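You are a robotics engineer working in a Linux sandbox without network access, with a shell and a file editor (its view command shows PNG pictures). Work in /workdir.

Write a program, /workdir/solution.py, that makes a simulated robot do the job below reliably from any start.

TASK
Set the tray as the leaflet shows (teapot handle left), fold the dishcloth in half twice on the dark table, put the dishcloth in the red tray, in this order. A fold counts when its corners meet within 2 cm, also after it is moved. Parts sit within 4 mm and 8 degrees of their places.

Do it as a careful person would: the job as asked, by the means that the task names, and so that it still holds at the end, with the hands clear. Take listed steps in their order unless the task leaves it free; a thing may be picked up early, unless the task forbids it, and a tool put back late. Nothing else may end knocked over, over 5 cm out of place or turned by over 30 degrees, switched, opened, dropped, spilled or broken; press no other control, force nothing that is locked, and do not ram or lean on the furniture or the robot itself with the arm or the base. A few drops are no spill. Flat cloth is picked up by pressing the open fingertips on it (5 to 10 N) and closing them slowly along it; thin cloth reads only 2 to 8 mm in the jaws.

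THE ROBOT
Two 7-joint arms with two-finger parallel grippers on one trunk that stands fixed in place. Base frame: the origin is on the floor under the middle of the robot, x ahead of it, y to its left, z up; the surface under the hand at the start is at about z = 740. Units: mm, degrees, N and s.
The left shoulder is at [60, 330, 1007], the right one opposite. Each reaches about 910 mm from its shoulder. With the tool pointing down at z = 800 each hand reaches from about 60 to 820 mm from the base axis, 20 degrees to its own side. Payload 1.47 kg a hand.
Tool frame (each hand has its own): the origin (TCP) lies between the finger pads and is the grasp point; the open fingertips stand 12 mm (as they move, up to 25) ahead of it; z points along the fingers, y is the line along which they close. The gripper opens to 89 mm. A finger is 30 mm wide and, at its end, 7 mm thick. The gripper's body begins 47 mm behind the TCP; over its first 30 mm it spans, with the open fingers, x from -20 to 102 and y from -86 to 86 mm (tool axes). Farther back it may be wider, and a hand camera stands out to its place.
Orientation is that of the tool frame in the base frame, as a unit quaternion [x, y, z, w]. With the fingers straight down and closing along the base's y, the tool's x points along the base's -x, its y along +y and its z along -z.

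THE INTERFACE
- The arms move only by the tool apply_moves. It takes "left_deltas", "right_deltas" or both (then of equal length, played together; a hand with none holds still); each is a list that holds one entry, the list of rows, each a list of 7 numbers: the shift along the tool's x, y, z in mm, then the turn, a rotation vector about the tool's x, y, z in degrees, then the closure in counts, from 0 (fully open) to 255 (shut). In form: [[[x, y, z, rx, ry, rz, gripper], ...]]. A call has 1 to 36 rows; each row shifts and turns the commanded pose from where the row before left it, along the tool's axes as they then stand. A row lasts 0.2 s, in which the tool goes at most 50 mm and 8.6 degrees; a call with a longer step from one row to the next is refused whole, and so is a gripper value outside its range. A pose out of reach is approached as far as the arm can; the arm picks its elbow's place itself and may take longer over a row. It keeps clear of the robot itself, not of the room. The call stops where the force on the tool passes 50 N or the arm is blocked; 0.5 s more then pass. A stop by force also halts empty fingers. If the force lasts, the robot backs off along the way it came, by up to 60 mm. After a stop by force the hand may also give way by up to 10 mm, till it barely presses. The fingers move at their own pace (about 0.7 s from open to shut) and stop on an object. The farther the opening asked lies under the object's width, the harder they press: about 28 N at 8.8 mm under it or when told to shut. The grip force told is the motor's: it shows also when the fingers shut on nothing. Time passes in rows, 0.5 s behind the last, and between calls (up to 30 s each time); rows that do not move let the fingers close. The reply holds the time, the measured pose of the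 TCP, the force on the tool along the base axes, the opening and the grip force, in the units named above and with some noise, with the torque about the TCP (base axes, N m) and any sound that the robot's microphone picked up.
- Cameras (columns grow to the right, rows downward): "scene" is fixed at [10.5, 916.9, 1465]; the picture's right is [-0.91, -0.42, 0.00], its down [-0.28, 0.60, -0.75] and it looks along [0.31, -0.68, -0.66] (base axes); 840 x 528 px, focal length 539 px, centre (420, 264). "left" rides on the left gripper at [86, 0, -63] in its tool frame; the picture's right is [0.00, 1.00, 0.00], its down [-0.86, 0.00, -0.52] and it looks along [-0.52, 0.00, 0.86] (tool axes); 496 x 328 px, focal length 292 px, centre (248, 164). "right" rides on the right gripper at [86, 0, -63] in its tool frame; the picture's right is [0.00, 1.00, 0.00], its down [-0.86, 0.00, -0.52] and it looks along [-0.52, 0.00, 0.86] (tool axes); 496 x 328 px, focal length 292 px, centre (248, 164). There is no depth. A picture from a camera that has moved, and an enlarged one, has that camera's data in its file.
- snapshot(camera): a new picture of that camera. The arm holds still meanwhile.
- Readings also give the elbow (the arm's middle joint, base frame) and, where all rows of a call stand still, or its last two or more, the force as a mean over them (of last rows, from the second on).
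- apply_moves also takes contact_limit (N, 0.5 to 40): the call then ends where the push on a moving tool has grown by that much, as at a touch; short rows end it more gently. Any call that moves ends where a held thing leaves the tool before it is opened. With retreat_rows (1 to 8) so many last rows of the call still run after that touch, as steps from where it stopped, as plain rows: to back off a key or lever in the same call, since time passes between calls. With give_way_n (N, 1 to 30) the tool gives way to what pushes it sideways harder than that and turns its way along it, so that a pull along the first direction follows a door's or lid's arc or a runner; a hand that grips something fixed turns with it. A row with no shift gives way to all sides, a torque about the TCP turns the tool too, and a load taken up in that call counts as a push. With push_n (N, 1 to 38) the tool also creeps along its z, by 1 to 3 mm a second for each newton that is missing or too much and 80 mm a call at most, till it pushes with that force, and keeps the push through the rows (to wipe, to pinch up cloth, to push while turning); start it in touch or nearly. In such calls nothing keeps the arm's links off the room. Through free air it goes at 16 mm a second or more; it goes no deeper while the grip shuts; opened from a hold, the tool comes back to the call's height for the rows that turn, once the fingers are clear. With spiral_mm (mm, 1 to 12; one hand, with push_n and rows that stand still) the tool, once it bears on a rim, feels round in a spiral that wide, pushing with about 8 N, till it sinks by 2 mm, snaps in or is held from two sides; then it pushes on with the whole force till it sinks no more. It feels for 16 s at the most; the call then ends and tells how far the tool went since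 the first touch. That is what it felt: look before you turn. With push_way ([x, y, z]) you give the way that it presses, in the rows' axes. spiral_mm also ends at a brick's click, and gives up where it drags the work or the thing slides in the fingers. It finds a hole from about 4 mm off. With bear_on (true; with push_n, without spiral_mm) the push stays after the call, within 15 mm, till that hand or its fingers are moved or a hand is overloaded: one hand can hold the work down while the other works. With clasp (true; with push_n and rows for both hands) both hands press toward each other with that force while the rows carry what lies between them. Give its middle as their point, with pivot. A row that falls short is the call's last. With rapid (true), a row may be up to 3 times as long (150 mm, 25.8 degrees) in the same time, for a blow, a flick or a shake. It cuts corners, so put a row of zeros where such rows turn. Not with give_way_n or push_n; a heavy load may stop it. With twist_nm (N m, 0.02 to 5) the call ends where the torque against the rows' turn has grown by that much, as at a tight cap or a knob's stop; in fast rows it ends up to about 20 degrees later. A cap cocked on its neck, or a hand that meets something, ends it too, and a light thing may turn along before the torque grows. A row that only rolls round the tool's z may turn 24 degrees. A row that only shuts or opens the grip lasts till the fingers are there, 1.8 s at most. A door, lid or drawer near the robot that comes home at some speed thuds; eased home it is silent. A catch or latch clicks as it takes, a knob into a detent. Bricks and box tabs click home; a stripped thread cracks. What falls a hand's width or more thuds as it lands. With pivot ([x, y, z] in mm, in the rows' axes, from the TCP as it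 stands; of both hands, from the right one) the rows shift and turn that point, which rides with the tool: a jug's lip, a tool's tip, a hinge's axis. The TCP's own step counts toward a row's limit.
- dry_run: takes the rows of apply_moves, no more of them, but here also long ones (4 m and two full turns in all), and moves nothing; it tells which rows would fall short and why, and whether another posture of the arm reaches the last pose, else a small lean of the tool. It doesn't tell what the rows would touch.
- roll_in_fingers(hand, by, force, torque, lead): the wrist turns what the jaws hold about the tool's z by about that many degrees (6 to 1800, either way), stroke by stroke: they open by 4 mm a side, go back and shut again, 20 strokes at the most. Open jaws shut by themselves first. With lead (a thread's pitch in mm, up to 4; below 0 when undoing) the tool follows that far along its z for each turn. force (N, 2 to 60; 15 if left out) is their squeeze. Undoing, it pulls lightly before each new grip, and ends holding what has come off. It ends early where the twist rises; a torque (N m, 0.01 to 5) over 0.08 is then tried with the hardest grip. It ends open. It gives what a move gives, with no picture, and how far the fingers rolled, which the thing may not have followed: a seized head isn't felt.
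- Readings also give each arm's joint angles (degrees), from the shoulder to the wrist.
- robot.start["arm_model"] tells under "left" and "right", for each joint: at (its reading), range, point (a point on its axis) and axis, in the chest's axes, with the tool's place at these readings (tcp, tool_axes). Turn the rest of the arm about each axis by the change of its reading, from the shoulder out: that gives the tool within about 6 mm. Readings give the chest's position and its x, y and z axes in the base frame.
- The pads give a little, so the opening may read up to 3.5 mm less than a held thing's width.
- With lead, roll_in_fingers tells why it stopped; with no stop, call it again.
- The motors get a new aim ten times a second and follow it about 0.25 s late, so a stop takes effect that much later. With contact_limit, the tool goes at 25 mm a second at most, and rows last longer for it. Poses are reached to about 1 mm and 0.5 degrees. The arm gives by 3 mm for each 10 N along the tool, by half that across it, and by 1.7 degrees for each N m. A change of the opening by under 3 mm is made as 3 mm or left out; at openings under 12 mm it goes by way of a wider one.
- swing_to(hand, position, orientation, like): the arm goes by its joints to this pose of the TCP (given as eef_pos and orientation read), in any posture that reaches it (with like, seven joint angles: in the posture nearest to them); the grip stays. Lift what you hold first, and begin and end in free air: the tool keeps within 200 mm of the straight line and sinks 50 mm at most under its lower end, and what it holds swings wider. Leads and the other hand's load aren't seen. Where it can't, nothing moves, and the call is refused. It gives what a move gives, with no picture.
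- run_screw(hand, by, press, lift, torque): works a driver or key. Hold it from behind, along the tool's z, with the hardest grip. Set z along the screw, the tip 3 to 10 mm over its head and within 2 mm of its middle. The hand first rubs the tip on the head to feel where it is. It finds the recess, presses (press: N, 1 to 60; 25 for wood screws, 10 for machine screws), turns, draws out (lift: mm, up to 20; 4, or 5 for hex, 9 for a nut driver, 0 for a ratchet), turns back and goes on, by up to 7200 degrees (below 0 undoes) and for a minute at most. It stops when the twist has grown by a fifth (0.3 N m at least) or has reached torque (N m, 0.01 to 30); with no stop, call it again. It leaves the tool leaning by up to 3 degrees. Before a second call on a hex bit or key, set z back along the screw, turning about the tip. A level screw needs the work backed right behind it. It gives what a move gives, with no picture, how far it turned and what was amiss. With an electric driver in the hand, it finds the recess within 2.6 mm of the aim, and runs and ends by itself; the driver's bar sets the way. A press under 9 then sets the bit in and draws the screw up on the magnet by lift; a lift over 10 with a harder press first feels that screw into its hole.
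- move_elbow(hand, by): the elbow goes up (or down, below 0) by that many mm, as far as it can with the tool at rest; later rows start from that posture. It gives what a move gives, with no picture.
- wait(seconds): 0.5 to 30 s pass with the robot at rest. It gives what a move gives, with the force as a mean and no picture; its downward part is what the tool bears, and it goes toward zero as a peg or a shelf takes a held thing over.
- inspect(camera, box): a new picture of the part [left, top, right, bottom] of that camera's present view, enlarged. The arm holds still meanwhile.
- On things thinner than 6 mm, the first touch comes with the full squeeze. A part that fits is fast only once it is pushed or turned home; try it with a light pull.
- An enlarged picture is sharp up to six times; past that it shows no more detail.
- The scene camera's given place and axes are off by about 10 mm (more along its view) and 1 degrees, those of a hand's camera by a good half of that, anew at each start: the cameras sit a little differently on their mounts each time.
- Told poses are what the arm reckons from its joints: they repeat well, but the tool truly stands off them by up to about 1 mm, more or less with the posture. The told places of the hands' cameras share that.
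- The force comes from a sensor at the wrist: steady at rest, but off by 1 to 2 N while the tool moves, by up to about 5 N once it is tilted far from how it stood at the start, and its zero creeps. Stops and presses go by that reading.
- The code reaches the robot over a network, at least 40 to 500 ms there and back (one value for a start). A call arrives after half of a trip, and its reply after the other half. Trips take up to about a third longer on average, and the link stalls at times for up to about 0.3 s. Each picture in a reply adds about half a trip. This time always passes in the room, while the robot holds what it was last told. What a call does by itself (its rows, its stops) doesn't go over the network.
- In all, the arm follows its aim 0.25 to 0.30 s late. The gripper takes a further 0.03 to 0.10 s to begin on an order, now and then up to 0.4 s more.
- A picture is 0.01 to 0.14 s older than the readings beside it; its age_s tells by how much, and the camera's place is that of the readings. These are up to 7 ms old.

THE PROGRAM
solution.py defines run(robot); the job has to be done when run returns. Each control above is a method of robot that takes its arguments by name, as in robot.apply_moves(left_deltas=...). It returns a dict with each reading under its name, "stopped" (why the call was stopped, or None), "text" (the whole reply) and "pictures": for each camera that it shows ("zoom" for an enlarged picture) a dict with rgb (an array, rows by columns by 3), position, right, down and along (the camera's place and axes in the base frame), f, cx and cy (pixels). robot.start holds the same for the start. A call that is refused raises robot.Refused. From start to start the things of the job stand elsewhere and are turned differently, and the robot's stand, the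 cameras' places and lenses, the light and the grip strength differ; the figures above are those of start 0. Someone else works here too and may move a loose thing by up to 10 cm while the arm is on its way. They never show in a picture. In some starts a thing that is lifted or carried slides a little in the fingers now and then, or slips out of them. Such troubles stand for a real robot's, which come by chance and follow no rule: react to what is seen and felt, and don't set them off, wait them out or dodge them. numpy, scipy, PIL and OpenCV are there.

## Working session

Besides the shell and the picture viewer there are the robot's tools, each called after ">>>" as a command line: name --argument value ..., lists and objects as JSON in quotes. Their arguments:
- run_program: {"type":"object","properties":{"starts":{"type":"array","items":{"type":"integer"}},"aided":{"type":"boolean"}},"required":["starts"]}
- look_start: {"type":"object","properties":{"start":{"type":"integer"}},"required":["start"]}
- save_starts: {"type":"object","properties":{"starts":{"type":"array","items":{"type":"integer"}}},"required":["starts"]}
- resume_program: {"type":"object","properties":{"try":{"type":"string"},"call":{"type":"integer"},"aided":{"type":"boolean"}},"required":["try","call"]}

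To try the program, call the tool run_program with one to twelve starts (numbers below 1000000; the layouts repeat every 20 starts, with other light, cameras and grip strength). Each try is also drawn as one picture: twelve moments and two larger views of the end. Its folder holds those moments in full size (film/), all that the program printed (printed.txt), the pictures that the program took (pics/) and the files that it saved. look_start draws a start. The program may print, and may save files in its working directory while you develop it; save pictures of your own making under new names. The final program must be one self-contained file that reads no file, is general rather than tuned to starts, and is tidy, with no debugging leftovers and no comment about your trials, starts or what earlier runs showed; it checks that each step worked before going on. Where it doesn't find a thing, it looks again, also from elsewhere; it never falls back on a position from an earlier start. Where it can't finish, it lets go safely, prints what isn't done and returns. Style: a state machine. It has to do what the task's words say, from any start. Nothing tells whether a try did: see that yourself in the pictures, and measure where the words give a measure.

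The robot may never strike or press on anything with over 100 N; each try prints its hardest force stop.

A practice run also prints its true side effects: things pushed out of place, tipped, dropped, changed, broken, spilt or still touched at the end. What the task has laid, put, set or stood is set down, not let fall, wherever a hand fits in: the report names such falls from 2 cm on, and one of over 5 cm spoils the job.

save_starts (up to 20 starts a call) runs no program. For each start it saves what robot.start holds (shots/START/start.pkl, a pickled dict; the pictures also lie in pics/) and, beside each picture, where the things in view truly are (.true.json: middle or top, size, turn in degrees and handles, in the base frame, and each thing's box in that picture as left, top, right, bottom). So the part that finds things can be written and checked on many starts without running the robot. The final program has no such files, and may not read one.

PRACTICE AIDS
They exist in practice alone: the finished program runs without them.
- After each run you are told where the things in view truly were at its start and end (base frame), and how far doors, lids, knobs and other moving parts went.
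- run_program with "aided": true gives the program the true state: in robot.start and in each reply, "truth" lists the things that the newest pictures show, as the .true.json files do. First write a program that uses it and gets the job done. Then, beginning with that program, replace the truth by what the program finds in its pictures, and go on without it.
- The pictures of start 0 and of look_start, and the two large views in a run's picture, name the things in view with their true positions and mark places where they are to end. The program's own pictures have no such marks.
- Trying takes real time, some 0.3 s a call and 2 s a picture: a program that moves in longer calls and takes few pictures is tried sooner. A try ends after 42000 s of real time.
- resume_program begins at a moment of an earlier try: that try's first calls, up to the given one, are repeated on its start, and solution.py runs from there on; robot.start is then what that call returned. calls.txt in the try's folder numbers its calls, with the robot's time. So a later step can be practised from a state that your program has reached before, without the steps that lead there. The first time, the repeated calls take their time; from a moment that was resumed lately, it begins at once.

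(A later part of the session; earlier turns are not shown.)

View /workdir/dev/a.png

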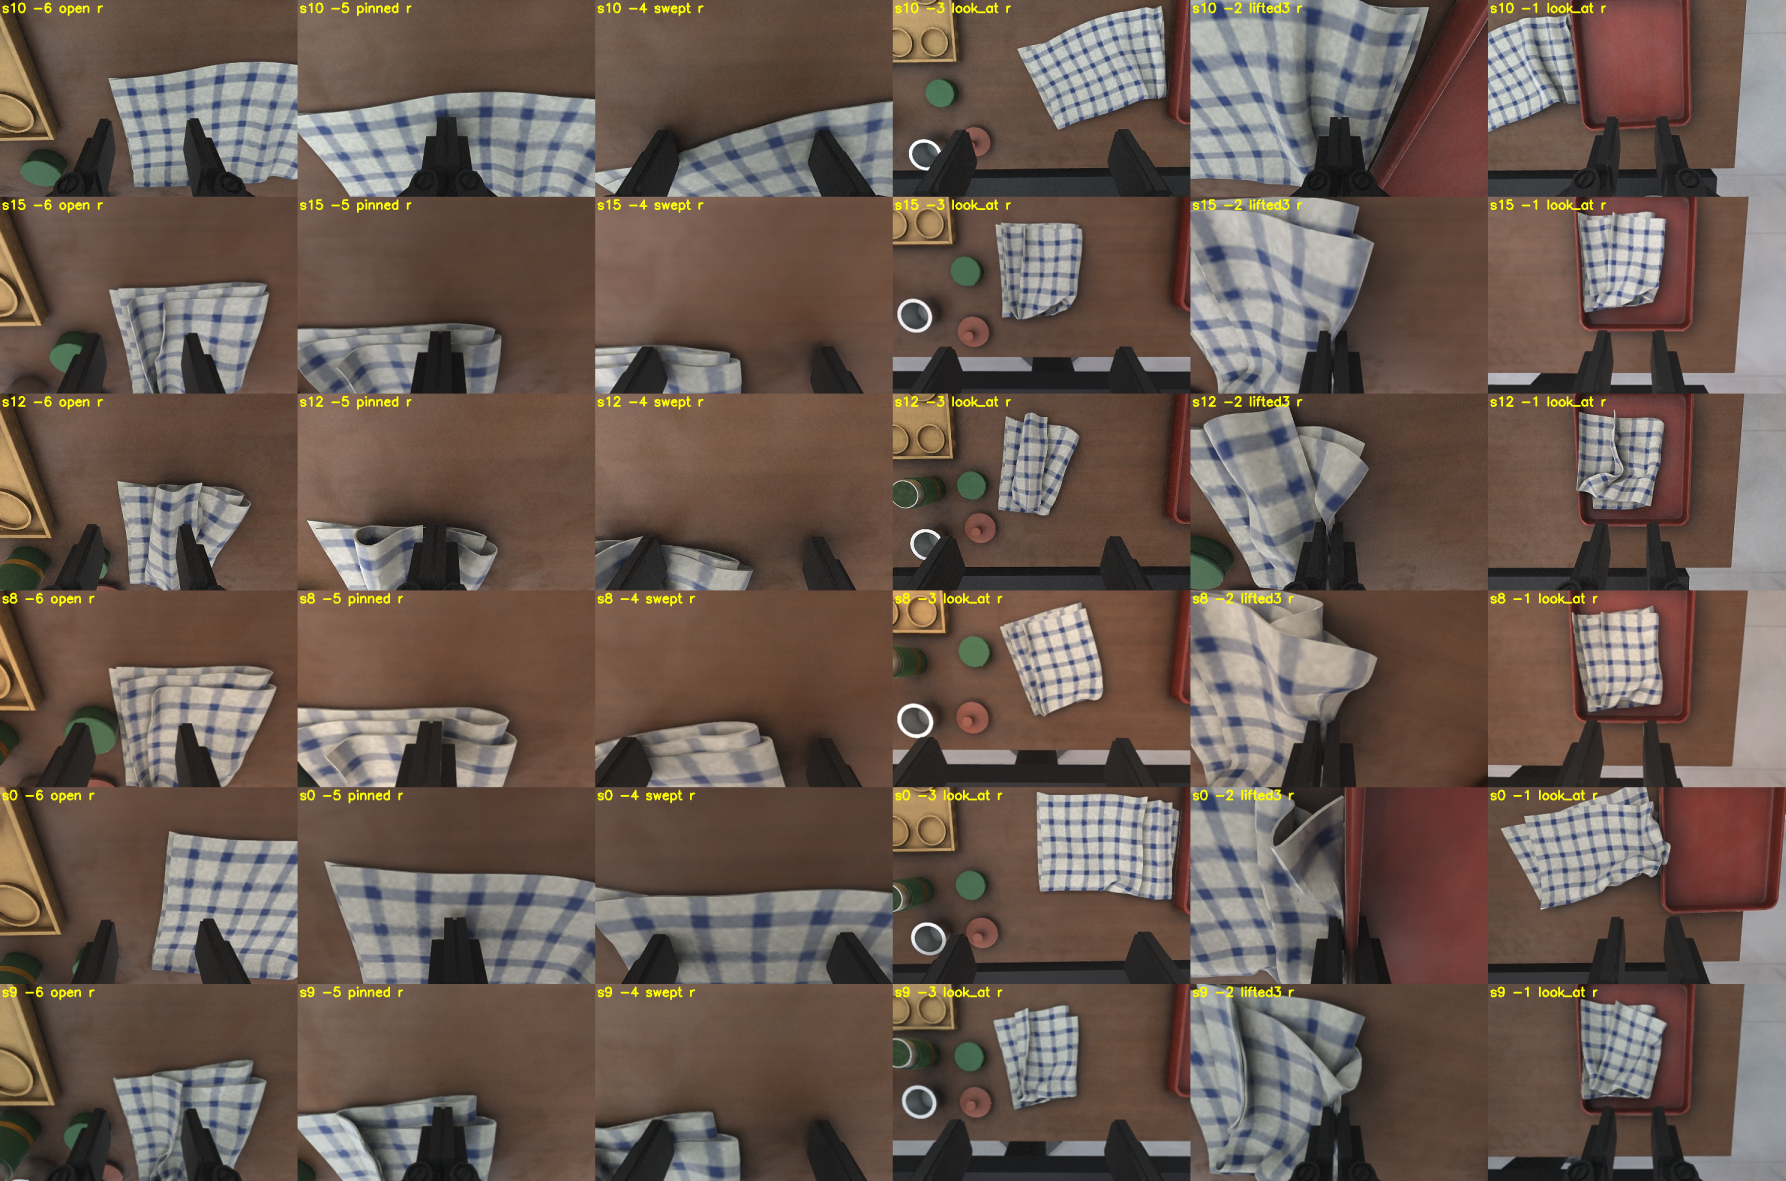

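```bash
cd /workdir; cat src/a_core.py
```

```text
"""Sets the tea tray, folds the dishcloth twice and lays it in the red tray.

Lengths are in mm and angles in degrees, in the robot's base frame.
"""
from dataclasses import dataclass, replace
from typing import NamedTuple

import cv2
import numpy as np
from scipy.ndimage import gaussian_filter1d, map_coordinates
from scipy.optimize import least_squares
from scipy.sparse.csgraph import connected_components
from scipy.spatial.transform import Rotation

TABLE = 740.0
X, Y, Z = np.eye(3)


class Trouble(Exception):
    """A step did not go as it should."""


# ---------------------------------------------------------------- geometry

def way(angle):
    """The level unit vector at this angle from the base's x axis."""
    a = np.radians(angle)
    return np.stack([np.cos(a), np.sin(a), 0 * a], -1)


def heading(v):
    return float(np.degrees(np.arctan2(v[1], v[0])))


def wrap(angle):
    return (angle + 180) % 360 - 180


def at(p, z):
    return np.array([p[0], p[1], z], float)


def apart(p, q):
    """The level distance between two points."""
    return float(np.hypot(p[0] - q[0], p[1] - q[1]))


def turned(points, angle):
    return Rotation.from_euler('z', angle, degrees=True).apply(points)


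@dataclass(frozen=True)
class Pose:
    """A pose of the tool. With all angles zero it points down, its camera toward the robot."""
    p: np.ndarray
    yaw: float
    pitch: float = 0.0
    roll: float = 0.0

    DOWN = np.diag([-1.0, 1.0, -1.0])

    @classmethod
    def read(cls, position, quaternion):
        turn = Rotation.from_matrix(Rotation.from_quat(quaternion).as_matrix() @ cls.DOWN)
        return cls(np.array(position, float), *turn.as_euler('ZYX', degrees=True))

    @property
    def axes(self):
        return Rotation.from_euler('ZYX', [self.yaw, self.pitch, self.roll], degrees=True).as_matrix() @ self.DOWN

    def shifted(self, by):
        return replace(self, p=self.p + by)

    def raised_to(self, z):
        return replace(self, p=at(self.p, z))

    def to_base(self, points):
        return np.asarray(points) @ self.axes.T + self.p


# ---------------------------------------------------------------- the hand

CAMERA_PLACE = np.array([86.0, 0.0, -63.0])
CAMERA_AIM = np.array([-0.385, 0.0, 0.923])     # toward the middle of what the fingers leave in sight
OPEN = 89.0


def fingertip(width):
    """How far the fingertips stand ahead of the TCP at this opening."""
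    return float(np.interp(width, [0, 8, 19, 37, 54, 72, 89], [24.8, 25.5, 25.7, 24.8, 22.7, 18.7, 12.7]))


def tips_at(point, width, yaw, pitch=0.0, roll=0.0):
    """The pose that brings the middle of the fingertips to this point."""
    pose = Pose(np.asarray(point, float), yaw, pitch, roll)
    return pose.shifted(-pose.axes[:, 2] * fingertip(width))


def camera_at(target, distance, yaw, pitch, roll=0.0):
    """The pose from which the hand camera looks at the target."""
    pose = Pose(np.asarray(target, float), yaw, pitch, roll)
    return pose.shifted(-pose.axes @ (CAMERA_PLACE + CAMERA_AIM * distance))


def finger_points(width):
    """Points on the outside of the finger on the tool's +y side."""
    return np.array([(x, width / 2 + y, fingertip(width) - back)
                     for back, thick in ((0, 8), (18, 17), (38, 30), (55, 40))
                     for x in (-15, 0, 15) for y in (0, thick)], float)


def hand_points(width):
    """Points on the outside of fingers, gripper body, camera and wrist, in the tool frame."""
    finger = finger_points(width)
    body = [(x, y, z) for z in (-47, -90) for x in np.linspace(-30, 102, 5) for y in np.linspace(-86, 86, 7)
            if abs(y) < 60 or x < 40]
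    wrist = [65 * way(a) + z * Z for a in range(0, 360, 45) for z in (-130, -190, -250)]
    return np.vstack([finger, finger * [1, -1, 1], body, wrist])


class Step(NamedTuple):
    """One leg of a move: the pose and the opening to reach (None keeps them), in so many rows at least."""
    pose: Pose = None
    width: float = None
    rows: int = 1


class Arm:
    """One arm: its readings, its reach and the correction of its camera's mount."""

    def __init__(self, rig, name, shoulder, rest, rest_joints):
        self.rig, self.name = rig, name
        self.shoulder, self.rest, self.rest_joints = np.array(shoulder, float), rest, rest_joints
        self.asked = OPEN
        self.mount = np.zeros(6)

    def reading(self, key):
        return self.rig.reply[f'{self.name}_{key}']

    @property
    def pose(self):
        return Pose.read(self.reading('eef_pos'), self.reading('orientation'))

    @property
    def width(self):
        return self.reading('gripper_width')

    def polar(self, pose):
        """Bearing and distance of the wrist from the shoulder, and the hand's turn against the bearing."""
        wrist = pose.p - 247 * pose.axes[:, 2] - self.shoulder
        return heading(wrist), float(np.hypot(*wrist[:2])), (pose.yaw - heading(wrist)) % 360

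    def reaches(self, pose):
        _, radius, turn = self.polar(pose)
        rise = pose.p[2] - 247 * pose.axes[2, 2] - self.shoulder[2]
        return radius > 170 and 232 < np.hypot(radius, rise) < 685 and 30 <= turn <= 330

    def between(self, start, end, share):
        """The pose part way along a straight move; the wrist never turns through its stop."""
        (a, _, turn_a), (b, _, turn_b) = self.polar(start), self.polar(end)
        return Pose(start.p + (end.p - start.p) * share, start.yaw + (b + turn_b - a - turn_a) * share,
                    start.pitch + (end.pitch - start.pitch) * share, start.roll + (end.roll - start.roll) * share)

    def route(self, start, end, legs=6):
        """Poses from start to end that keep the wrist away from the shoulder's axis."""
        poses = [self.between(start, end, k / legs) for k in range(1, legs)]
        least = min(245, self.polar(start)[1], self.polar(end)[1])
        return [q.shifted(way(self.polar(q)[0]) * max(0, least - self.polar(q)[1])) for q in poses] + [end]

    def move(self, *steps, **options):
        return self.rig.move({self: steps}, **options)

    def settle(self, pose):
        """Takes out what is left of the error at the end of a move."""
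        for _ in range(2):
            if np.linalg.norm(self.pose.p - pose.p) > 0.5:
                self.move(pose, hold=1)

    def vantage(self, target, distance, yaw):
        """The pose in reach from which the camera looks most squarely down on the target."""
        leans = sorted(((p, r) for p in range(-24, 25, 8) for r in range(-32, 33, 8)), key=lambda v: np.hypot(*v))
        for turn in (0, 30, -30, 60, -60):
            for pitch, roll in leans:
                pose = camera_at(target, distance, yaw + turn, 23 + pitch, roll)
                if self.reaches(pose):
                    return pose
        return None

    def go_to_rest(self):
        """Swings the empty hand, from free air, into the rest posture."""
        robot = self.rig.robot
        try:
            self.rig.reply = robot.swing_to(hand=self.name, position=self.rest.p.tolist(), like=self.rest_joints,
                                            orientation=Rotation.from_matrix(self.rest.axes).as_quat().tolist())
        except robot.Refused:
            self.move(*self.route(self.pose, self.rest))

    def look(self):
        reply = self.rig.robot.snapshot(camera=self.name)
        return View(reply['pictures'][self.name], self)


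class Rig:
    """Both arms, and the moves that they make."""

    def __init__(self, robot):
        self.robot, self.reply = robot, robot.start
        self.left = Arm(self, 'left', (60, 330, 1007), Pose(np.array([420.0, 420, 1020]), 180),
                        [-14, -21, 0, 129, 0, 72, -14])
        self.right = Arm(self, 'right', (60, -330, 1007), Pose(np.array([400.0, -520, 1020]), 150),
                         [-29, -17, 0, 126, 0, 71, 1])

    def move(self, paths, pace=45.0, hold=0, **options):
        """Runs the arms' steps side by side, pace mm a row. Returns why the move stopped, if it did."""
        paths = {arm: [s if isinstance(s, Step) else Step(s) for s in steps] for arm, steps in paths.items()}
        poses = {arm: arm.pose for arm in paths}
        rows = {arm: [] for arm in paths}
        for steps in zip(*paths.values()):
            count = max(self._rows_needed(arm, poses[arm], step, pace) for arm, step in zip(paths, steps))
            for arm, step in zip(paths, steps):
                rows[arm] += self._rows(arm, poses[arm], step, count)
                poses[arm] = step.pose or poses[arm]
                arm.asked = arm.asked if step.width is None else step.width
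        for arm in paths:
            rows[arm] += self._rows(arm, poses[arm], Step(), hold)
        for first in range(0, len(rows[arm]), 36):
            self.reply = self.robot.apply_moves(
                **{f'{arm.name}_deltas': [rows[arm][first:first + 36]] for arm in paths}, **options)
            if self.reply['stopped']:
                return self.reply['stopped']
        if 'push_n' not in options and any(np.linalg.norm(arm.pose.p - poses[arm].p) > 12 for arm in paths):
            return 'the move fell short'
        return None

    @staticmethod
    def _rows_needed(arm, start, step, pace):
        end = arm.between(start, step.pose or start, 1)
        turn = np.hypot(end.yaw - start.yaw, abs(end.pitch - start.pitch) + abs(end.roll - start.roll))
        return int(max(step.rows, np.ceil(np.linalg.norm(end.p - start.p) / pace), np.ceil(turn / 8)))

    @staticmethod
    def _rows(arm, start, step, count):
        rows, last = [], start
        for k in range(1, count + 1):
            pose = arm.between(start, step.pose or start, k / count)
            width = arm.asked if step.width is None else arm.asked + (step.width - arm.asked) * k / count
            turn = Rotation.from_matrix(last.axes.T @ pose.axes).as_rotvec(degrees=True)
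            closure = float(np.clip((OPEN - width) * 255 / OPEN, 0, 255))
            rows.append([*((pose.p - last.p) @ last.axes).tolist(), *turn.tolist(), closure])
            last = pose
        return rows


# ---------------------------------------------------------------- pictures

class View:
    """A picture of a hand camera, with the means to measure in it."""

    def __init__(self, picture, arm):
        self.arm, self.pose, self.width = arm, arm.pose, arm.width
        self.rgb = np.asarray(picture['rgb'], np.float32)
        self.told_place = np.array(picture['position'], float)
        self.told_axes = np.array([picture['right'], picture['down'], picture['along']], float)
        self.f, self.centre = picture['f'], np.array([picture['cx'] - 0.5, picture['cy'] - 0.5])
        self.clear = np.ones(self.rgb.shape[:2], np.uint8)
        for side in (1, -1):
            finger = self.project(self.pose.to_base(finger_points(self.width) * [1, side, 1]))
            cv2.fillConvexPoly(self.clear, cv2.convexHull(finger.astype(np.int32)), 0)
        self.clear = cv2.erode(self.clear, np.ones((9, 9), np.uint8))

    def camera(self, mount=None):
        mount = self.arm.mount if mount is None else mount
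        return (self.told_place + mount[:3] @ self.told_axes,
                Rotation.from_rotvec(mount[3:], degrees=True).as_matrix().T @ self.told_axes)

    def project(self, points):
        place, axes = self.camera()
        q = (np.asarray(points) - place) @ axes.T
        return q[..., :2] / np.maximum(q[..., 2:], 1) * self.f + self.centre

    def onto(self, pixels, z, mount=None):
        """Where the rays of these pixels meet the level z."""
        place, axes = self.camera(mount)
        rays = (np.asarray(pixels) - self.centre) / self.f @ axes[:2] + axes[2]
        return place + rays * ((z - place[2]) / rays[..., 2])[..., None]

    def colours(self, points):
        """The colours seen at a grid of points, and which of the points are in sight."""
        pixels = self.project(points).astype(np.float32)
        return (cv2.remap(self.rgb, pixels, None, cv2.INTER_LINEAR, borderMode=cv2.BORDER_REPLICATE),
                cv2.remap(self.clear, pixels, None, cv2.INTER_NEAREST) > 0)


class Plan:
    """A view redrawn from above, true to scale at the level of its centre. Rows run along x, columns along y."""

    def __init__(self, view, centre, half, scale=1.0):
        self.origin, self.scale = np.asarray(centre, float) - [half, half, 0], scale
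        count = int(2 * half / scale) + 1
        self.rgb, self.seen = view.colours(self.place(np.indices((count, count)).transpose(1, 2, 0)))

    def place(self, cells):
        return self.origin + np.asarray(cells) @ np.eye(2, 3) * self.scale

    def cell(self, points):
        return np.rint((np.asarray(points) - self.origin)[..., :2] / self.scale).astype(int)

    def blur(self, image, size):
        return cv2.GaussianBlur(np.asarray(image, np.float32), (0, 0), size / self.scale)

    def disc(self, radius):
        size = 2 * int(radius / self.scale) + 1
        return cv2.getStructuringElement(cv2.MORPH_ELLIPSE, (size, size))

    def peaks(self, image, least, spacing):
        """The cells where the image has a peak higher than least."""
        return np.argwhere((image >= cv2.dilate(image, self.disc(spacing))) & (image > least))


def calibrate(arm, sightings):
    """Fits the camera's mount so that all views agree. A sighting is (view, ids, pixels, heights) of some marks."""
    ids = np.concatenate([s[1] for s in sightings])
    count = np.maximum(np.bincount(ids), 1)

    def misfit(mount):
        spots = np.vstack([view.onto(pixels, z, mount) for view, _, pixels, z in sightings])
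        return np.concatenate([spots[:, k] - (np.bincount(ids, spots[:, k]) / count)[ids] for k in (0, 1)]
                              + [mount[:3] * 0.04, mount[3:] * 0.35])

    fit = least_squares(misfit, arm.mount, loss='soft_l1', f_scale=0.4)
    arm.mount = fit.x
    return float(np.median(np.abs(fit.fun)))
```

```bash
cd /workdir; cat src/b_things.py src/d_cloth.py
```

```text
# ---------------------------------------------------------------- the tea things

@dataclass(frozen=True)
class Kind:
    """The shape of a round part. Heights count from its foot."""
    name: str
    width: float        # across the place where it is gripped
    grip: float         # height of the fingertips in that grip
    rim: tuple          # radius and height of the circle that the cameras measure
    hull: tuple         # upright cylinders (x, y, radius, top) that enclose it

    @property
    def top(self):
        return max(c[3] for c in self.hull)


TEAPOT = Kind('teapot', 68.6, 56.5, (34.3, 64), (
    (0, 0, 46, 44), (0, 0, 40, 52), (0, 0, 34.3, 64),
    (55, 0, 10, 51), (70, 0, 11, 57), (85, 0, 13, 64), (0, -50, 9, 50), (0, -63, 8, 61)))
STRAINER = Kind('strainer', 59, 30, (29.5, 36), ((0, 0, 29.5, 36),))
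TEAPOT_LID = Kind('teapot lid', 18, 17, (29.5, 9.5), ((0, 0, 29.5, 12), (0, 0, 9, 32)))
CADDY = Kind('caddy', 50.5, 33, (21.6, 70), ((0, 0, 25.5, 70),))
CADDY_LID = Kind('caddy lid', 52, 5, (25.5, 20), ((0, 0, 26, 20),))
CUP = Kind('cup', 48.5, 32, (24.5, 50), ((0, 0, 24.5, 50),))

TRAY_HALF = np.array([87.0, 135.0])
TRAY_FLOOR, RING_TOP = TABLE + 8, TABLE + 12.4
RINGS = np.array([(34, 20, 34.2), (40, -88.2, 28.7),                    # x, y and radius on the tray
                  (-52.3, 96, 23.7), (-52.3, 32, 23.7), (-52.3, -32, 23.7), (-52.3, -96, 23.7)])


@dataclass(eq=False)
class Part:
    """A part where it stands; turn is the heading of the teapot's handle."""
    kind: Kind
    foot: np.ndarray
    turn: float = 0.0
    placed: bool = False

    def hull(self):
        hull = np.array(self.kind.hull, float)
        centres = turned(hull[:, :3] * [1, 1, 0], self.turn) + self.foot
        return np.c_[centres[:, :2], hull[:, 2], hull[:, 3] + self.foot[2]]

    def underside(self):
        """Points that bound the part from below while it is carried."""
        return np.array([at(c, self.foot[2]) + c[2] * way(a) for c in self.hull() for a in range(0, 360, 45)])


@dataclass
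class Tray:
    centre: np.ndarray
    turn: float = 0.0

    def ring(self, index, z=RING_TOP):
        return at(self.centre + turned(at(RINGS[index], 0), self.turn), z)

    def hull(self):
        spots = [(x, y, 0) for x in np.linspace(-79, 79, 10) for y in np.linspace(-127, 127, 15)]
        return np.array([(x, y, 10, TABLE + 16) for x, y, _ in turned(spots, self.turn) + self.centre])


def clearance(points, hulls):
    """The least gap between the points and the upright cylinders."""
    beside = np.linalg.norm(points[:, None, :2] - hulls[:, :2], axis=2) - hulls[:, 2]
    return float(np.maximum(beside, points[:, None, 2] - hulls[:, 3]).min())


def opening_for(kind):
    return min(kind.width + 16, 84)


def hand_gap(pose, width, hulls):
    """The room round a hand at this pose; the fingers may come nearer to things than the rest."""
    points = pose.to_base(hand_points(width))
    fingers = 2 * len(finger_points(width))
    return min(clearance(points[:fingers], hulls), clearance(points[fingers:], hulls) / 2,
               (points[fingers:, 2].min() - TABLE) / 2)


def grasp_pose(part, yaw, pitch):
    return tips_at(part.foot + Z * part.kind.grip, part.kind.width, yaw, pitch)


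def plan_grasp(arm, part, goal, hulls):
    """Chooses the hand's pitch, and its yaws for taking the part and for setting it down as the goal."""
    def merit(thing, yaw, pitch, width):
        pose = grasp_pose(thing, yaw, pitch)
        if not (arm.reaches(pose) and arm.reaches(pose.shifted(Z * 90))):
            return -1e3
        return min(hand_gap(pose, width, hulls), 14) - abs(arm.polar(pose)[2] - 180) / 100

    if part.kind is TEAPOT:
        offsets = [side + skew for side in (90, 270) for skew in range(-30, 31, 15)]
        takes, puts = np.add(offsets, part.turn), np.add(offsets, goal.turn)
    else:
        takes = puts = np.arange(0, 360, 10.0)
    best = None
    for pitch in (0, 10, -10, 20, -20, 30):
        take = np.array([merit(part, yaw, pitch, opening_for(part.kind)) for yaw in takes])
        put = np.array([merit(goal, yaw, pitch, part.kind.width + 8) for yaw in puts])
        score = np.minimum.outer(take, put) + np.add.outer(take, put) / 4 - abs(pitch) / 3
        if part.kind is TEAPOT:
            score = np.where(np.eye(len(takes)), score, -1e4)
        i, j = np.unravel_index(score.argmax(), score.shape)
        if best is None or score[i, j] > best[0]:
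            best = score[i, j], min(take[i], put[j]), takes[i], puts[j], pitch
        if best[0] > 18 - (abs(pitch) + 10) / 3:
            break
    if best[1] < -3:
        raise Trouble(f'there is no room or reach to move the {part.kind.name}')
    return best[2:]


def travel(arm, goal, hulls, load=None, width=None):
    """Goes up, across and down to the goal, as low as the things on the way allow."""
    start = arm.pose
    points = hand_points(max(arm.width, width or 0))
    if load is not None:
        points = np.vstack([points, (load.underside() - start.p) @ start.axes])
    for height in np.arange(min(start.p[2], goal.p[2]), TABLE + 340, 15).tolist() + [TABLE + 340]:
        ends = [q.raised_to(max(height, q.p[2])) for q in (start, goal)]
        if all(clearance(q.to_base(points), hulls) > 18 for q in arm.route(*ends, 18)[:-1]):
            break
    stop = arm.move(ends[0], *[Step(q, width) for q in arm.route(*ends)], goal, pace=40, hold=1)
    if stop:
        raise Trouble(f'the way was not free ({stop})')


def look_at(arm, target, distance, yaw, hulls):
    """A picture of the target from above, or None where the arm has no such pose."""
    pose = arm.vantage(target, distance, yaw)
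    if pose is None or clearance(pose.to_base(hand_points(OPEN)), hulls) < 20:
        return None
    travel(arm, pose, hulls)
    return arm.look()


# ---------------------------------------------------------------- seeing the cloth

def blueness(plan):
    rgb = plan.blur(plan.rgb, 0.8) + 8
    return np.log(rgb[..., 2] / rgb[..., 0])


def blue_squares(plan):
    """The dark squares of the check pattern: the largest group of blue spots at the pattern's pitch."""
    blue = blueness(plan)
    spots = plan.blur(blue, 2.5) - plan.blur(blue, 7)
    inside = cv2.erode(plan.seen.astype(np.uint8), plan.disc(8), borderValue=0) > 0
    cells = plan.peaks(np.where(inside & (plan.blur(blue, 2.5) > 0.2), spots, 0), 0.12, 9)
    if len(cells) < 6:
        return np.zeros((0, 3))
    gaps = np.linalg.norm(cells[:, None] - cells, axis=2) * plan.scale
    linked = (abs(gaps - 30) < 6).astype(int)
    linked *= ((linked @ linked * (abs(gaps - 42) < 7)) >= 2).any(1)
    groups = connected_components(linked * linked.T, directed=False)[1]
    cells = cells[groups == np.bincount(groups).argmax()]
    i, j = cells.T
    steps = [(spots[i + a, j + b] - spots[i - a, j - b])
             / (4 * spots[i, j] - 2 * spots[i + a, j + b] - 2 * spots[i - a, j - b]) for a, b in ((1, 0), (0, 1))]
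    return plan.place(cells + np.clip(np.transpose(steps), -0.5, 0.5))


class Sheet:
    """The cloth's outline, with the rectangle round it: x and y are that rectangle's axes."""

    def __init__(self, edge, squares, whole):
        self.edge, self.squares, self.whole = edge, squares, whole
        centre, _, angle = cv2.minAreaRect(edge[:, :2].astype(np.float32))
        self.centre, self.turn = at(centre, edge[0, 2]), (angle + 45) % 90 - 45
        self.x, self.y = way(self.turn), way(self.turn + 90)
        self.size = np.array([np.ptp(edge @ self.x), np.ptp(edge @ self.y)])

    def ends(self, point, axis):
        """Where the line through the point along the axis leaves the cloth, behind and ahead."""
        along, aside = (self.edge - point) @ axis, (self.edge - point) @ np.cross(Z, axis)
        along = along[abs(aside) < abs(aside).min() + 10]
        middle = (along.min() + along.max()) / 2
        return point + axis * np.median(along[along <= middle]), point + axis * np.median(along[along >= middle])

    def middle(self, point, axis):
        return np.mean(self.ends(point, axis), axis=0)


def find_sheet(view, near, z=TABLE + 1.5):
    """The cloth as this view shows it, or None."""
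    plan = Plan(view, at(near, z), 330)
    squares = blue_squares(plan)
    if len(squares) < 6:
        return None
    checked = np.zeros(plan.seen.shape, np.uint8)
    cv2.fillConvexPoly(checked, cv2.convexHull(plan.cell(squares)[:, ::-1].astype(np.int32)), 1)
    blue, light = blueness(plan), plan.rgb.mean(2)
    white, bright = np.percentile(blue[checked > 0], 15), np.median(light[checked > 0])
    around = cv2.dilate(checked, plan.disc(70)) & plan.seen
    ground = np.median(blue[(around > 0) & (blue < white - 0.15)])
    mask = around & (blue > white - min((white - ground) / 2, 0.35)) & (light > 0.3 * bright)
    mask = cv2.morphologyEx(mask, cv2.MORPH_OPEN, plan.disc(3))
    labels = cv2.connectedComponents(mask, connectivity=4)[1]
    mask = (labels == np.bincount(labels[(checked & mask) > 0]).argmax()).astype(np.uint8)
    contour = max(cv2.findContours(mask, cv2.RETR_EXTERNAL, cv2.CHAIN_APPROX_NONE)[0], key=len)[:, 0, ::-1]
    hidden = cv2.dilate(1 - around, plan.disc(3))[tuple(contour.T)] > 0
    return Sheet(plan.place(contour), squares, hidden.mean() < 0.02)


def calibrate_on_cloth(arm, views, sheets):
    """Fits the camera's mount to the pattern's squares, seen in several views of the whole cloth."""
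    marks = sheets[0].squares - sheets[0].centre
    sightings = []
    for view, sheet in zip(views, sheets):
        gaps = np.linalg.norm((sheet.squares - sheet.centre)[:, None] - marks, axis=2)
        good = gaps.min(1) < 11
        sightings.append((view, gaps.argmin(1)[good], view.project(sheet.squares[good]), sheet.centre[2]))
    return calibrate(arm, sightings)


# ---------------------------------------------------------------- handling the cloth

class Hold(NamedTuple):
    """Where and how a hand holds the cloth; p is the spot under the fingertips."""
    p: np.ndarray
    yaw: float
    pitch: float = 0.0

    def pose(self, height, width=0.0, shift=0.0, roll=0.0):
        """The pose with the lowest edge of the fingertips this high over the table."""
        point = at(self.p + shift, TABLE + height + 15 * abs(np.sin(np.radians(self.pitch))))
        return tips_at(point, width, self.yaw, self.pitch, roll)


def pinch(rig, holds, opening, thickness, unload_at=None):
    """Gathers the cloth into a ridge under each hand, shuts on it and lifts it a little.

    Squeezing the ridge while the fingers bear on the table draws in the top layer alone; so with several
    layers they bear only till the opening is unload_at.
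    """
    def each(steps):
        return {arm: steps(arm, hold) for arm, hold in holds.items()}

    stop = (rig.move(each(lambda a, h: [Step(h.pose(85, opening), opening), h.pose(40, opening)]), hold=2)
            or rig.move(each(lambda a, h: [h.pose(thickness + 3, opening)]), pace=8, hold=1))
    if stop:
        raise Trouble(f'the fingers did not get down to the cloth ({stop})')
    rig.move(each(lambda a, h: [Step(rows=3)]), push_n=7, bear_on=True)
    last = unload_at or 14
    widths = np.linspace(opening, last, int((opening - last) / 6) + 2)[1:]
    rig.move(each(lambda a, h: [Step(a.pose.shifted(a.pose.axes[:, 2] * (fingertip(opening) - fingertip(w))), w)
                                for w in widths] + [Step(width=unload_at or 0)]),
             hold=0 if unload_at else 2, push_n=7, bear_on=True)
    if unload_at:
        rig.move(each(lambda a, h: [Step(a.pose.shifted(Z * 5), rows=2)]))
        rig.move(each(lambda a, h: [Step(width=0)]), hold=1)
    rig.move(each(lambda a, h: [h.pose(35)]), pace=15, hold=1)


def lay(rig, holds, toward, length, height, lean=None):
    """Lifts the cloth till it hangs, and draws it out on the table so that the hands end at the holds."""
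    run = 1.15 * length + 25
    lean = lean or {}

    def roll(arm, hold):
        return -lean.get(arm, 0) * float(way(hold.yaw + 90) @ toward)

    return (rig.move({arm: [arm.pose.raised_to(hold.pose(length + 15).p[2]), hold.pose(length + 15, 0, -toward * run)]
                      for arm, hold in holds.items()}, pace=25, hold=4)
            or rig.move({arm: [hold.pose(length - 15, 0, -toward * (run - 40)), hold.pose(height, roll=roll(arm, hold))]
                         for arm, hold in holds.items()}, pace=18, hold=1))


def let_go(rig, arms, toward, push=25):
    """Opens the fingers a little and tips the ridge over as they leave."""
    rig.move({arm: [Step(width=25), Step(rows=2), arm.pose.shifted(toward * push + Z * 12),
                    arm.pose.shifted(toward * (push + 5) + Z * 80)] for arm in arms}, pace=15)
```

```bash
cd /workdir; cat dev/mk.sh dev/sum.sh dev/devtools.py dev/f7.py dev/f3.py dev/pars.py; ls dev runs
```

```text
cd /workdir; cat src/a_core.py src/b_things.py src/d_cloth.py dev/devtools.py dev/keys.py dev/${1:-f5}.py dev/pars.py dev/f3.py > solution.py; python3 -c "import solution"
r=$1; shift; for s in $@; do echo -n "$s: "; grep -vE "^cal|sheet" runs/${r}_start$s/log.txt | cut -c1-120 | sed 's/\[\[/[/g; s/\]\]/]/g; s/, /,/g; s/\],\[/|/g; s/ pinch//' | tr '\n' ';'; echo; done


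import pickle
META=[]
def log(*a):
    with open('log.txt','a') as f: print(*[np.round(x,1).tolist() if isinstance(x,(np.ndarray,float,np.floating)) else x for x in a],file=f)
TRUTH={}
_look=Arm.look
def look(self,label=''):
    r=self.rig.robot.snapshot(camera=self.name); p=dict(r['pictures'][self.name]); v=View(p,self)
    p['rgb']=cv2.imencode('.png',np.asarray(p['rgb'],np.uint8))[1]
    import inspect as I
    META.append(dict(label=label or I.stack()[1].function,pic=p,truth=r.get('truth'),pose=(self.reading('eef_pos'),self.reading('orientation')),width=self.width,arm=self.name,mount=self.mount.copy(),t=r.get('time_s')))
    self.rig.truth=r.get('truth')
    return v
Arm.look=look
def dump(): pickle.dump(META,open('meta.pkl','wb'))
_move=Rig.move
def move(self,paths,*a,**k):
    s=_move(self,paths,*a,**k)
    if s and ('contact_limit' not in k or 'short' in s): log('STOP',self.reply['time_s'],s[:120],[(m.name,m.pose.p.round().tolist(),np.round(m.reading('joint angles')).tolist()) for m in paths],[l[:150] for l in self.reply['text'].split('\n') if 'reach' in l])
    for l in self.reply['text'].split('\n'):
        if 'sound' in l.lower() or 'thud' in l or 'click' in l: log('SOUND',self.reply['time_s'],l[:100])
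    return s
Rig.move=move
def tz(a): return float(a.pose.p[2]+a.pose.axes[2,2]*fingertip(a.width)-15*abs(a.pose.axes[2,0])-740)
def pincha(rig,holds,opening,thickness,F=7,anchor=0*Y,up=85):
    def each(steps): return {arm: steps(arm, hold) for arm, hold in holds.items()}
    stop = (rig.move(each(lambda a, h: [Step(h.pose(up, opening), opening), h.pose(40, opening)]), hold=2)
            or rig.move(each(lambda a, h: [h.pose(thickness + 3, opening)]), pace=8, hold=1))
    rig.move(each(lambda a, h: [Step(rows=4)]), push_n=F, bear_on=True)
    z1={a:tz(a) for a in holds}
    widths = list(np.linspace(opening, 14, int((opening - 14) / 6) + 2)[1:])+[0]
    rig.move(each(lambda a, h: [Step(a.pose.shifted(a.pose.axes[:, 2] * (fingertip(opening) - fingertip(max(w,4)))+anchor*(opening-max(w,4))/2), w) for w in widths]), hold=2, push_n=F, bear_on=True)
    log(' pinch z',[round(z,1) for z in z1.values()],[round(tz(a),1) for a in holds],'w',[a.width for a in holds])
    return z1
def spread(rig,holds,opening,F,anchor,extra=6):
    rig.move({a:[Step(rows=5)] for a in holds},push_n=F,bear_on=True); z=[round(tz(a),1) for a in holds]
    w0={a:a.width for a in holds}
    rig.move({a:[Step(a.pose.shifted(a.pose.axes[:,2]*(fingertip(w0[a])-fingertip(w))-anchor*(w-w0[a])/2),w) for w in np.linspace(14,opening+extra,int(opening/6))] for a in holds},hold=2,push_n=F,bear_on=True)
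    log(' spread z',z,[round(tz(a),1) for a in holds])
def cloth_job(rig,tray,hulls,par,yoff=0):
    robot=rig.robot; L,R=rig.left,rig.right; o=[1,0,2,3]
    def corners():
        rig.reply=robot.wait(seconds=.5)
        t=[t for t in rig.reply['truth'] if t['name']=='dishcloth'] or [t for t in rig.truth if t['name']=='dishcloth']
        return np.array(t[0]['own_corners'])[o],t[0]
    def state(tag):
        c,t=corners(); log(tag,'e1',(c[:2]-c[2:]).astype(int)[:,:2].tolist(),'e2',(c[[0,2]]-c[[1,3]]).astype(int)[:,:2].tolist(),'max',int(np.linalg.norm(c[:,None]-c,axis=2).max()),'h',int(t['top_z']-740)); return c
    W2,tail,F,F2,pin,W3,out3=par; log('PAR',par)
    red=tray.centre+[-85,-625,0]
    L.go_to_rest()
    near=at([450,tray.centre[1]-350],740)
    s=find_sheet(look_at(R,near,500,120,hulls),near); near=s.centre
    views=[look_at(R,near+d,dist,yaw,hulls) for yaw,dist,d in ((270,440,0*X),(180,480,X*20),(90,440,X*60))]
    sheets=[find_sheet(v,near) for v in views]
    log('cal',[(len(s.squares),bool(s.whole),s.size.round().tolist()) for s in sheets],calibrate_on_cloth(R,views,sheets)*10,R.mount)
    sheets=[find_sheet(v,near) for v in views]; s=sheets[-1]
    a,b=s.ends(s.centre,s.y); P={R:s.middle(a+s.y*22,s.x),L:s.middle(b-s.y*22,s.x)}
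    yaw=heading(P[L]-P[R]); holds={h:Hold(P[h],yaw) for h in P}; half=apart(P[L],P[R])/2
    for h in (R,L): travel(h,holds[h].pose(110,46),hulls,width=46)
    pinch(rig,holds,46,1); log(' w',R.width,L.width)
    xf=min(red[0]-85,335); yc=tray.centre[1]-225-132
    lay(rig,{R:Hold(np.array([xf,yc-half,0]),90),L:Hold(np.array([xf,yc+half,0]),90)},-X,s.size[0]/2-27,10)
    let_go(rig,[R,L],-X); c0=c=state('fold1')
    travel(L,Pose(np.array([xf+30,yc+300,960]),30),hulls)
    near=at([xf+70,yc],740); s=find_sheet(look_at(R,near,340,180,hulls),near,743); log(' sheet',s.size,s.turn,bool(s.whole))
    a,b=s.ends(s.centre,s.x); E={L:s.ends(a+s.x*25,s.y),R:s.ends(b-s.x*23,s.y)}; u=s.y; m=tail+W2
    yaws={R:(s.turn+180,0),L:(s.turn,-12)}
    holds={h:Hold(E[h][0]+u*(tail+W2/2),*yaws[h]) for h in (L,R)}
    travel(R,holds[R].pose(110,W2),hulls,width=W2); travel(L,holds[L].pose(110,W2,Y*150),hulls,width=W2)
    for k in range(4):
        z0=pincha(rig,holds,W2,4,F,u)
        A={h:Hold(E[h][0]+u*m,*yaws[h]) for h in holds}; B={h:Hold(E[h][1]-u*(m-2),*yaws[h]) for h in holds}
        rig.move({h:[A[h].pose(14,0,u*0)] for h in holds},pace=8,hold=1); R.look('lifted2'); c=state('lifted'); log(' w',L.width,R.width)
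        if abs(c[0,1]-c[2,1])<10 and 3<R.width<9 and L.width>2: break
        rig.move({h:[A[h].pose(5,0,-u*2)] for h in holds},pace=5,hold=1); spread(rig,holds,W2,F,u,10)
        rig.move({h:[h.pose.shifted(Z*15),h.pose.shifted(Z*70)] for h in holds},pace=12); c=state('undone'); R.look('undone')
    rig.move({h:[A[h].pose(25,0,u*15),A[h].pose(48,0,u*45),B[h].pose(48,0,-u*35),B[h].pose(25,0,-u*8),B[h].pose(13)] for h in holds},pace=12,hold=2); state('down')
    rig.move({h:[Step(B[h].pose(13,w,u*(w-4)/2),w) for w in (20,35,50)]+[B[h].pose(35,50,u*35),B[h].pose(70,50,u*35)] for h in holds},pace=12,hold=1); R.look('open'); state('open')
    Q={h:Hold(E[h][1]-u*pin,*yaws[h]) for h in holds}
    rig.move({h:[Step(Q[h].pose(60),0,3)] for h in holds},hold=3); rig.move({h:[Q[h].pose(9)] for h in holds},pace=10,hold=1); R.look('pinned')
    spread(rig,holds,83,F2,u); R.look('swept'); state('swept')
    rig.move({h:[h.pose.shifted(Z*15),h.pose.shifted(Z*80)] for h in holds},pace=12); c=state('fold2')
    L.move(L.pose.shifted(Y*200+Z*100)); L.go_to_rest()
    near=at([xf+65,yc+70],740); s=find_sheet(look_at(R,near,330,180,hulls),near,746); log(' sheet',s.size,s.turn,bool(s.whole))
    a,b=s.ends(s.centre,s.y); hold=Hold(a+s.y*(W3/2-out3),s.turn+180)
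    travel(R,hold.pose(110,W3),hulls,width=W3); R.move(hold.pose(45,W3))
    g=Hold(b-s.y*24+s.x*12,s.turn+270,-20); travel(L,g.pose(100,60,Y*60),hulls,width=60); L.move(g.pose(50,60),g.pose(10,60),pace=15,hold=1); L.move(Step(rows=4),push_n=6,bear_on=True); log(' pin z',tz(L)); state('pinned')
    pincha(rig,{R:hold},W3,7,7,s.y,45); state('pinched'); L.move(L.pose.shifted(Z*20),L.pose.shifted(Z*90+Y*100),Step(Pose(L.pose.p+Z*150+Y*200,L.pose.yaw,0))); R.move(R.pose.shifted(Z*25),pace=10,hold=1); w=R.width; R.look('lifted3'); state('lifted')
    T=lambda y,z:Hold(red+Y*y,180).pose(z)
    R.move(T(170,55),T(95,60),T(35,50),T(-30,20),pace=15,hold=1); log(' w',w,R.width); state('down')
    let_go(rig,[R],-Y,20); state('tray')
    s=find_sheet(look_at(R,at(red-X*15,745),330,180,hulls),red,752); log(' sheet',s and (s.size,s.turn,(s.centre-red)[:2].round(),bool(s.whole)))
def run(robot):
    try:
        rig=Rig(robot); rig.truth=[]; rig.right.go_to_rest()
        rig.left.look(); robot.start['truth']+=rig.truth
        tray=Tray(at([t for t in robot.start['truth'] if t['name']=='bamboo tea tray'][0]['centre'],0))
        cloth_job(rig,tray,np.vstack([tray.hull(),[[tray.centre[0]-150,tray.centre[1]-60,130,815]]]),PARS[start_no(robot)],-35)
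    finally: dump()
PARS={10:(54,9,7,4,100,50,12),15:(50,9,7,6,100,44,12),12:(54,9,7,6,92,56,12),8:(50,9,7,4,92,50,12),0:(46,9,7,4,100,44,12),9:(50,6,7,6,100,38,12)}
dev:
a.png
b.png
cal9.pkl
cl.py
devtools.py
e1.py
e10.py
e11.py
e12.py
e2.py
e3.py
e4.py
e5.py
e6.py
e7.py
e8.py
e9.py
f1.py
f2.py
f2p.py
f3.py
f4.py
f5.py
f6.py
f7.py
g1.py
g2.py
g3.py
keys.py
lib0.py
m0.png
m1.png
m2.png
m3.png
meta.py
mk.sh
mont.py
pars.py
pp.py
sum.sh
t1.py
t2.py
t3.py
vis0.py

runs:
002_start9
003_start9
004_start9
005_start9
006_start11
007_start1
007_start11
007_start16
007_start2
007_start3
007_start7
008_start11
008_start16
008_start7
009_start1
009_start10
009_start11
009_start17
009_start8
009_start9
010_start1
010_start10
010_start11
010_start17
010_start8
010_start9
011_start1
011_start10
011_start11
011_start12
011_start8
011_start9
012_start10
012_start11
012_start12
012_start8
013_start12
014_start10
014_start13
014_start15
014_start5
014_start7
014_start9
015_start10
016_start10
016_start18
016_start2
016_start7
016_start9
017_start10
017_start11
017_start16
017_start18
017_start2
017_start7
017_start8
017_start9
018_start8
019_start10
019_start11
019_start16
019_start18
019_start2
019_start7
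019_start8
019_start9
020_start10
020_start17
021_start2
022_start2
023_start1
023_start10
023_start11
023_start13
023_start15
023_start16
023_start18
023_start2
023_start5
023_start7
023_start8
023_start9
024_start0
024_start10
024_start12
024_start15
024_start8
024_start9
025_start0
025_start10
025_start12
025_start15
025_start8
025_start9
026_start0
026_start10
026_start12
026_start15
026_start8
026_start9
```

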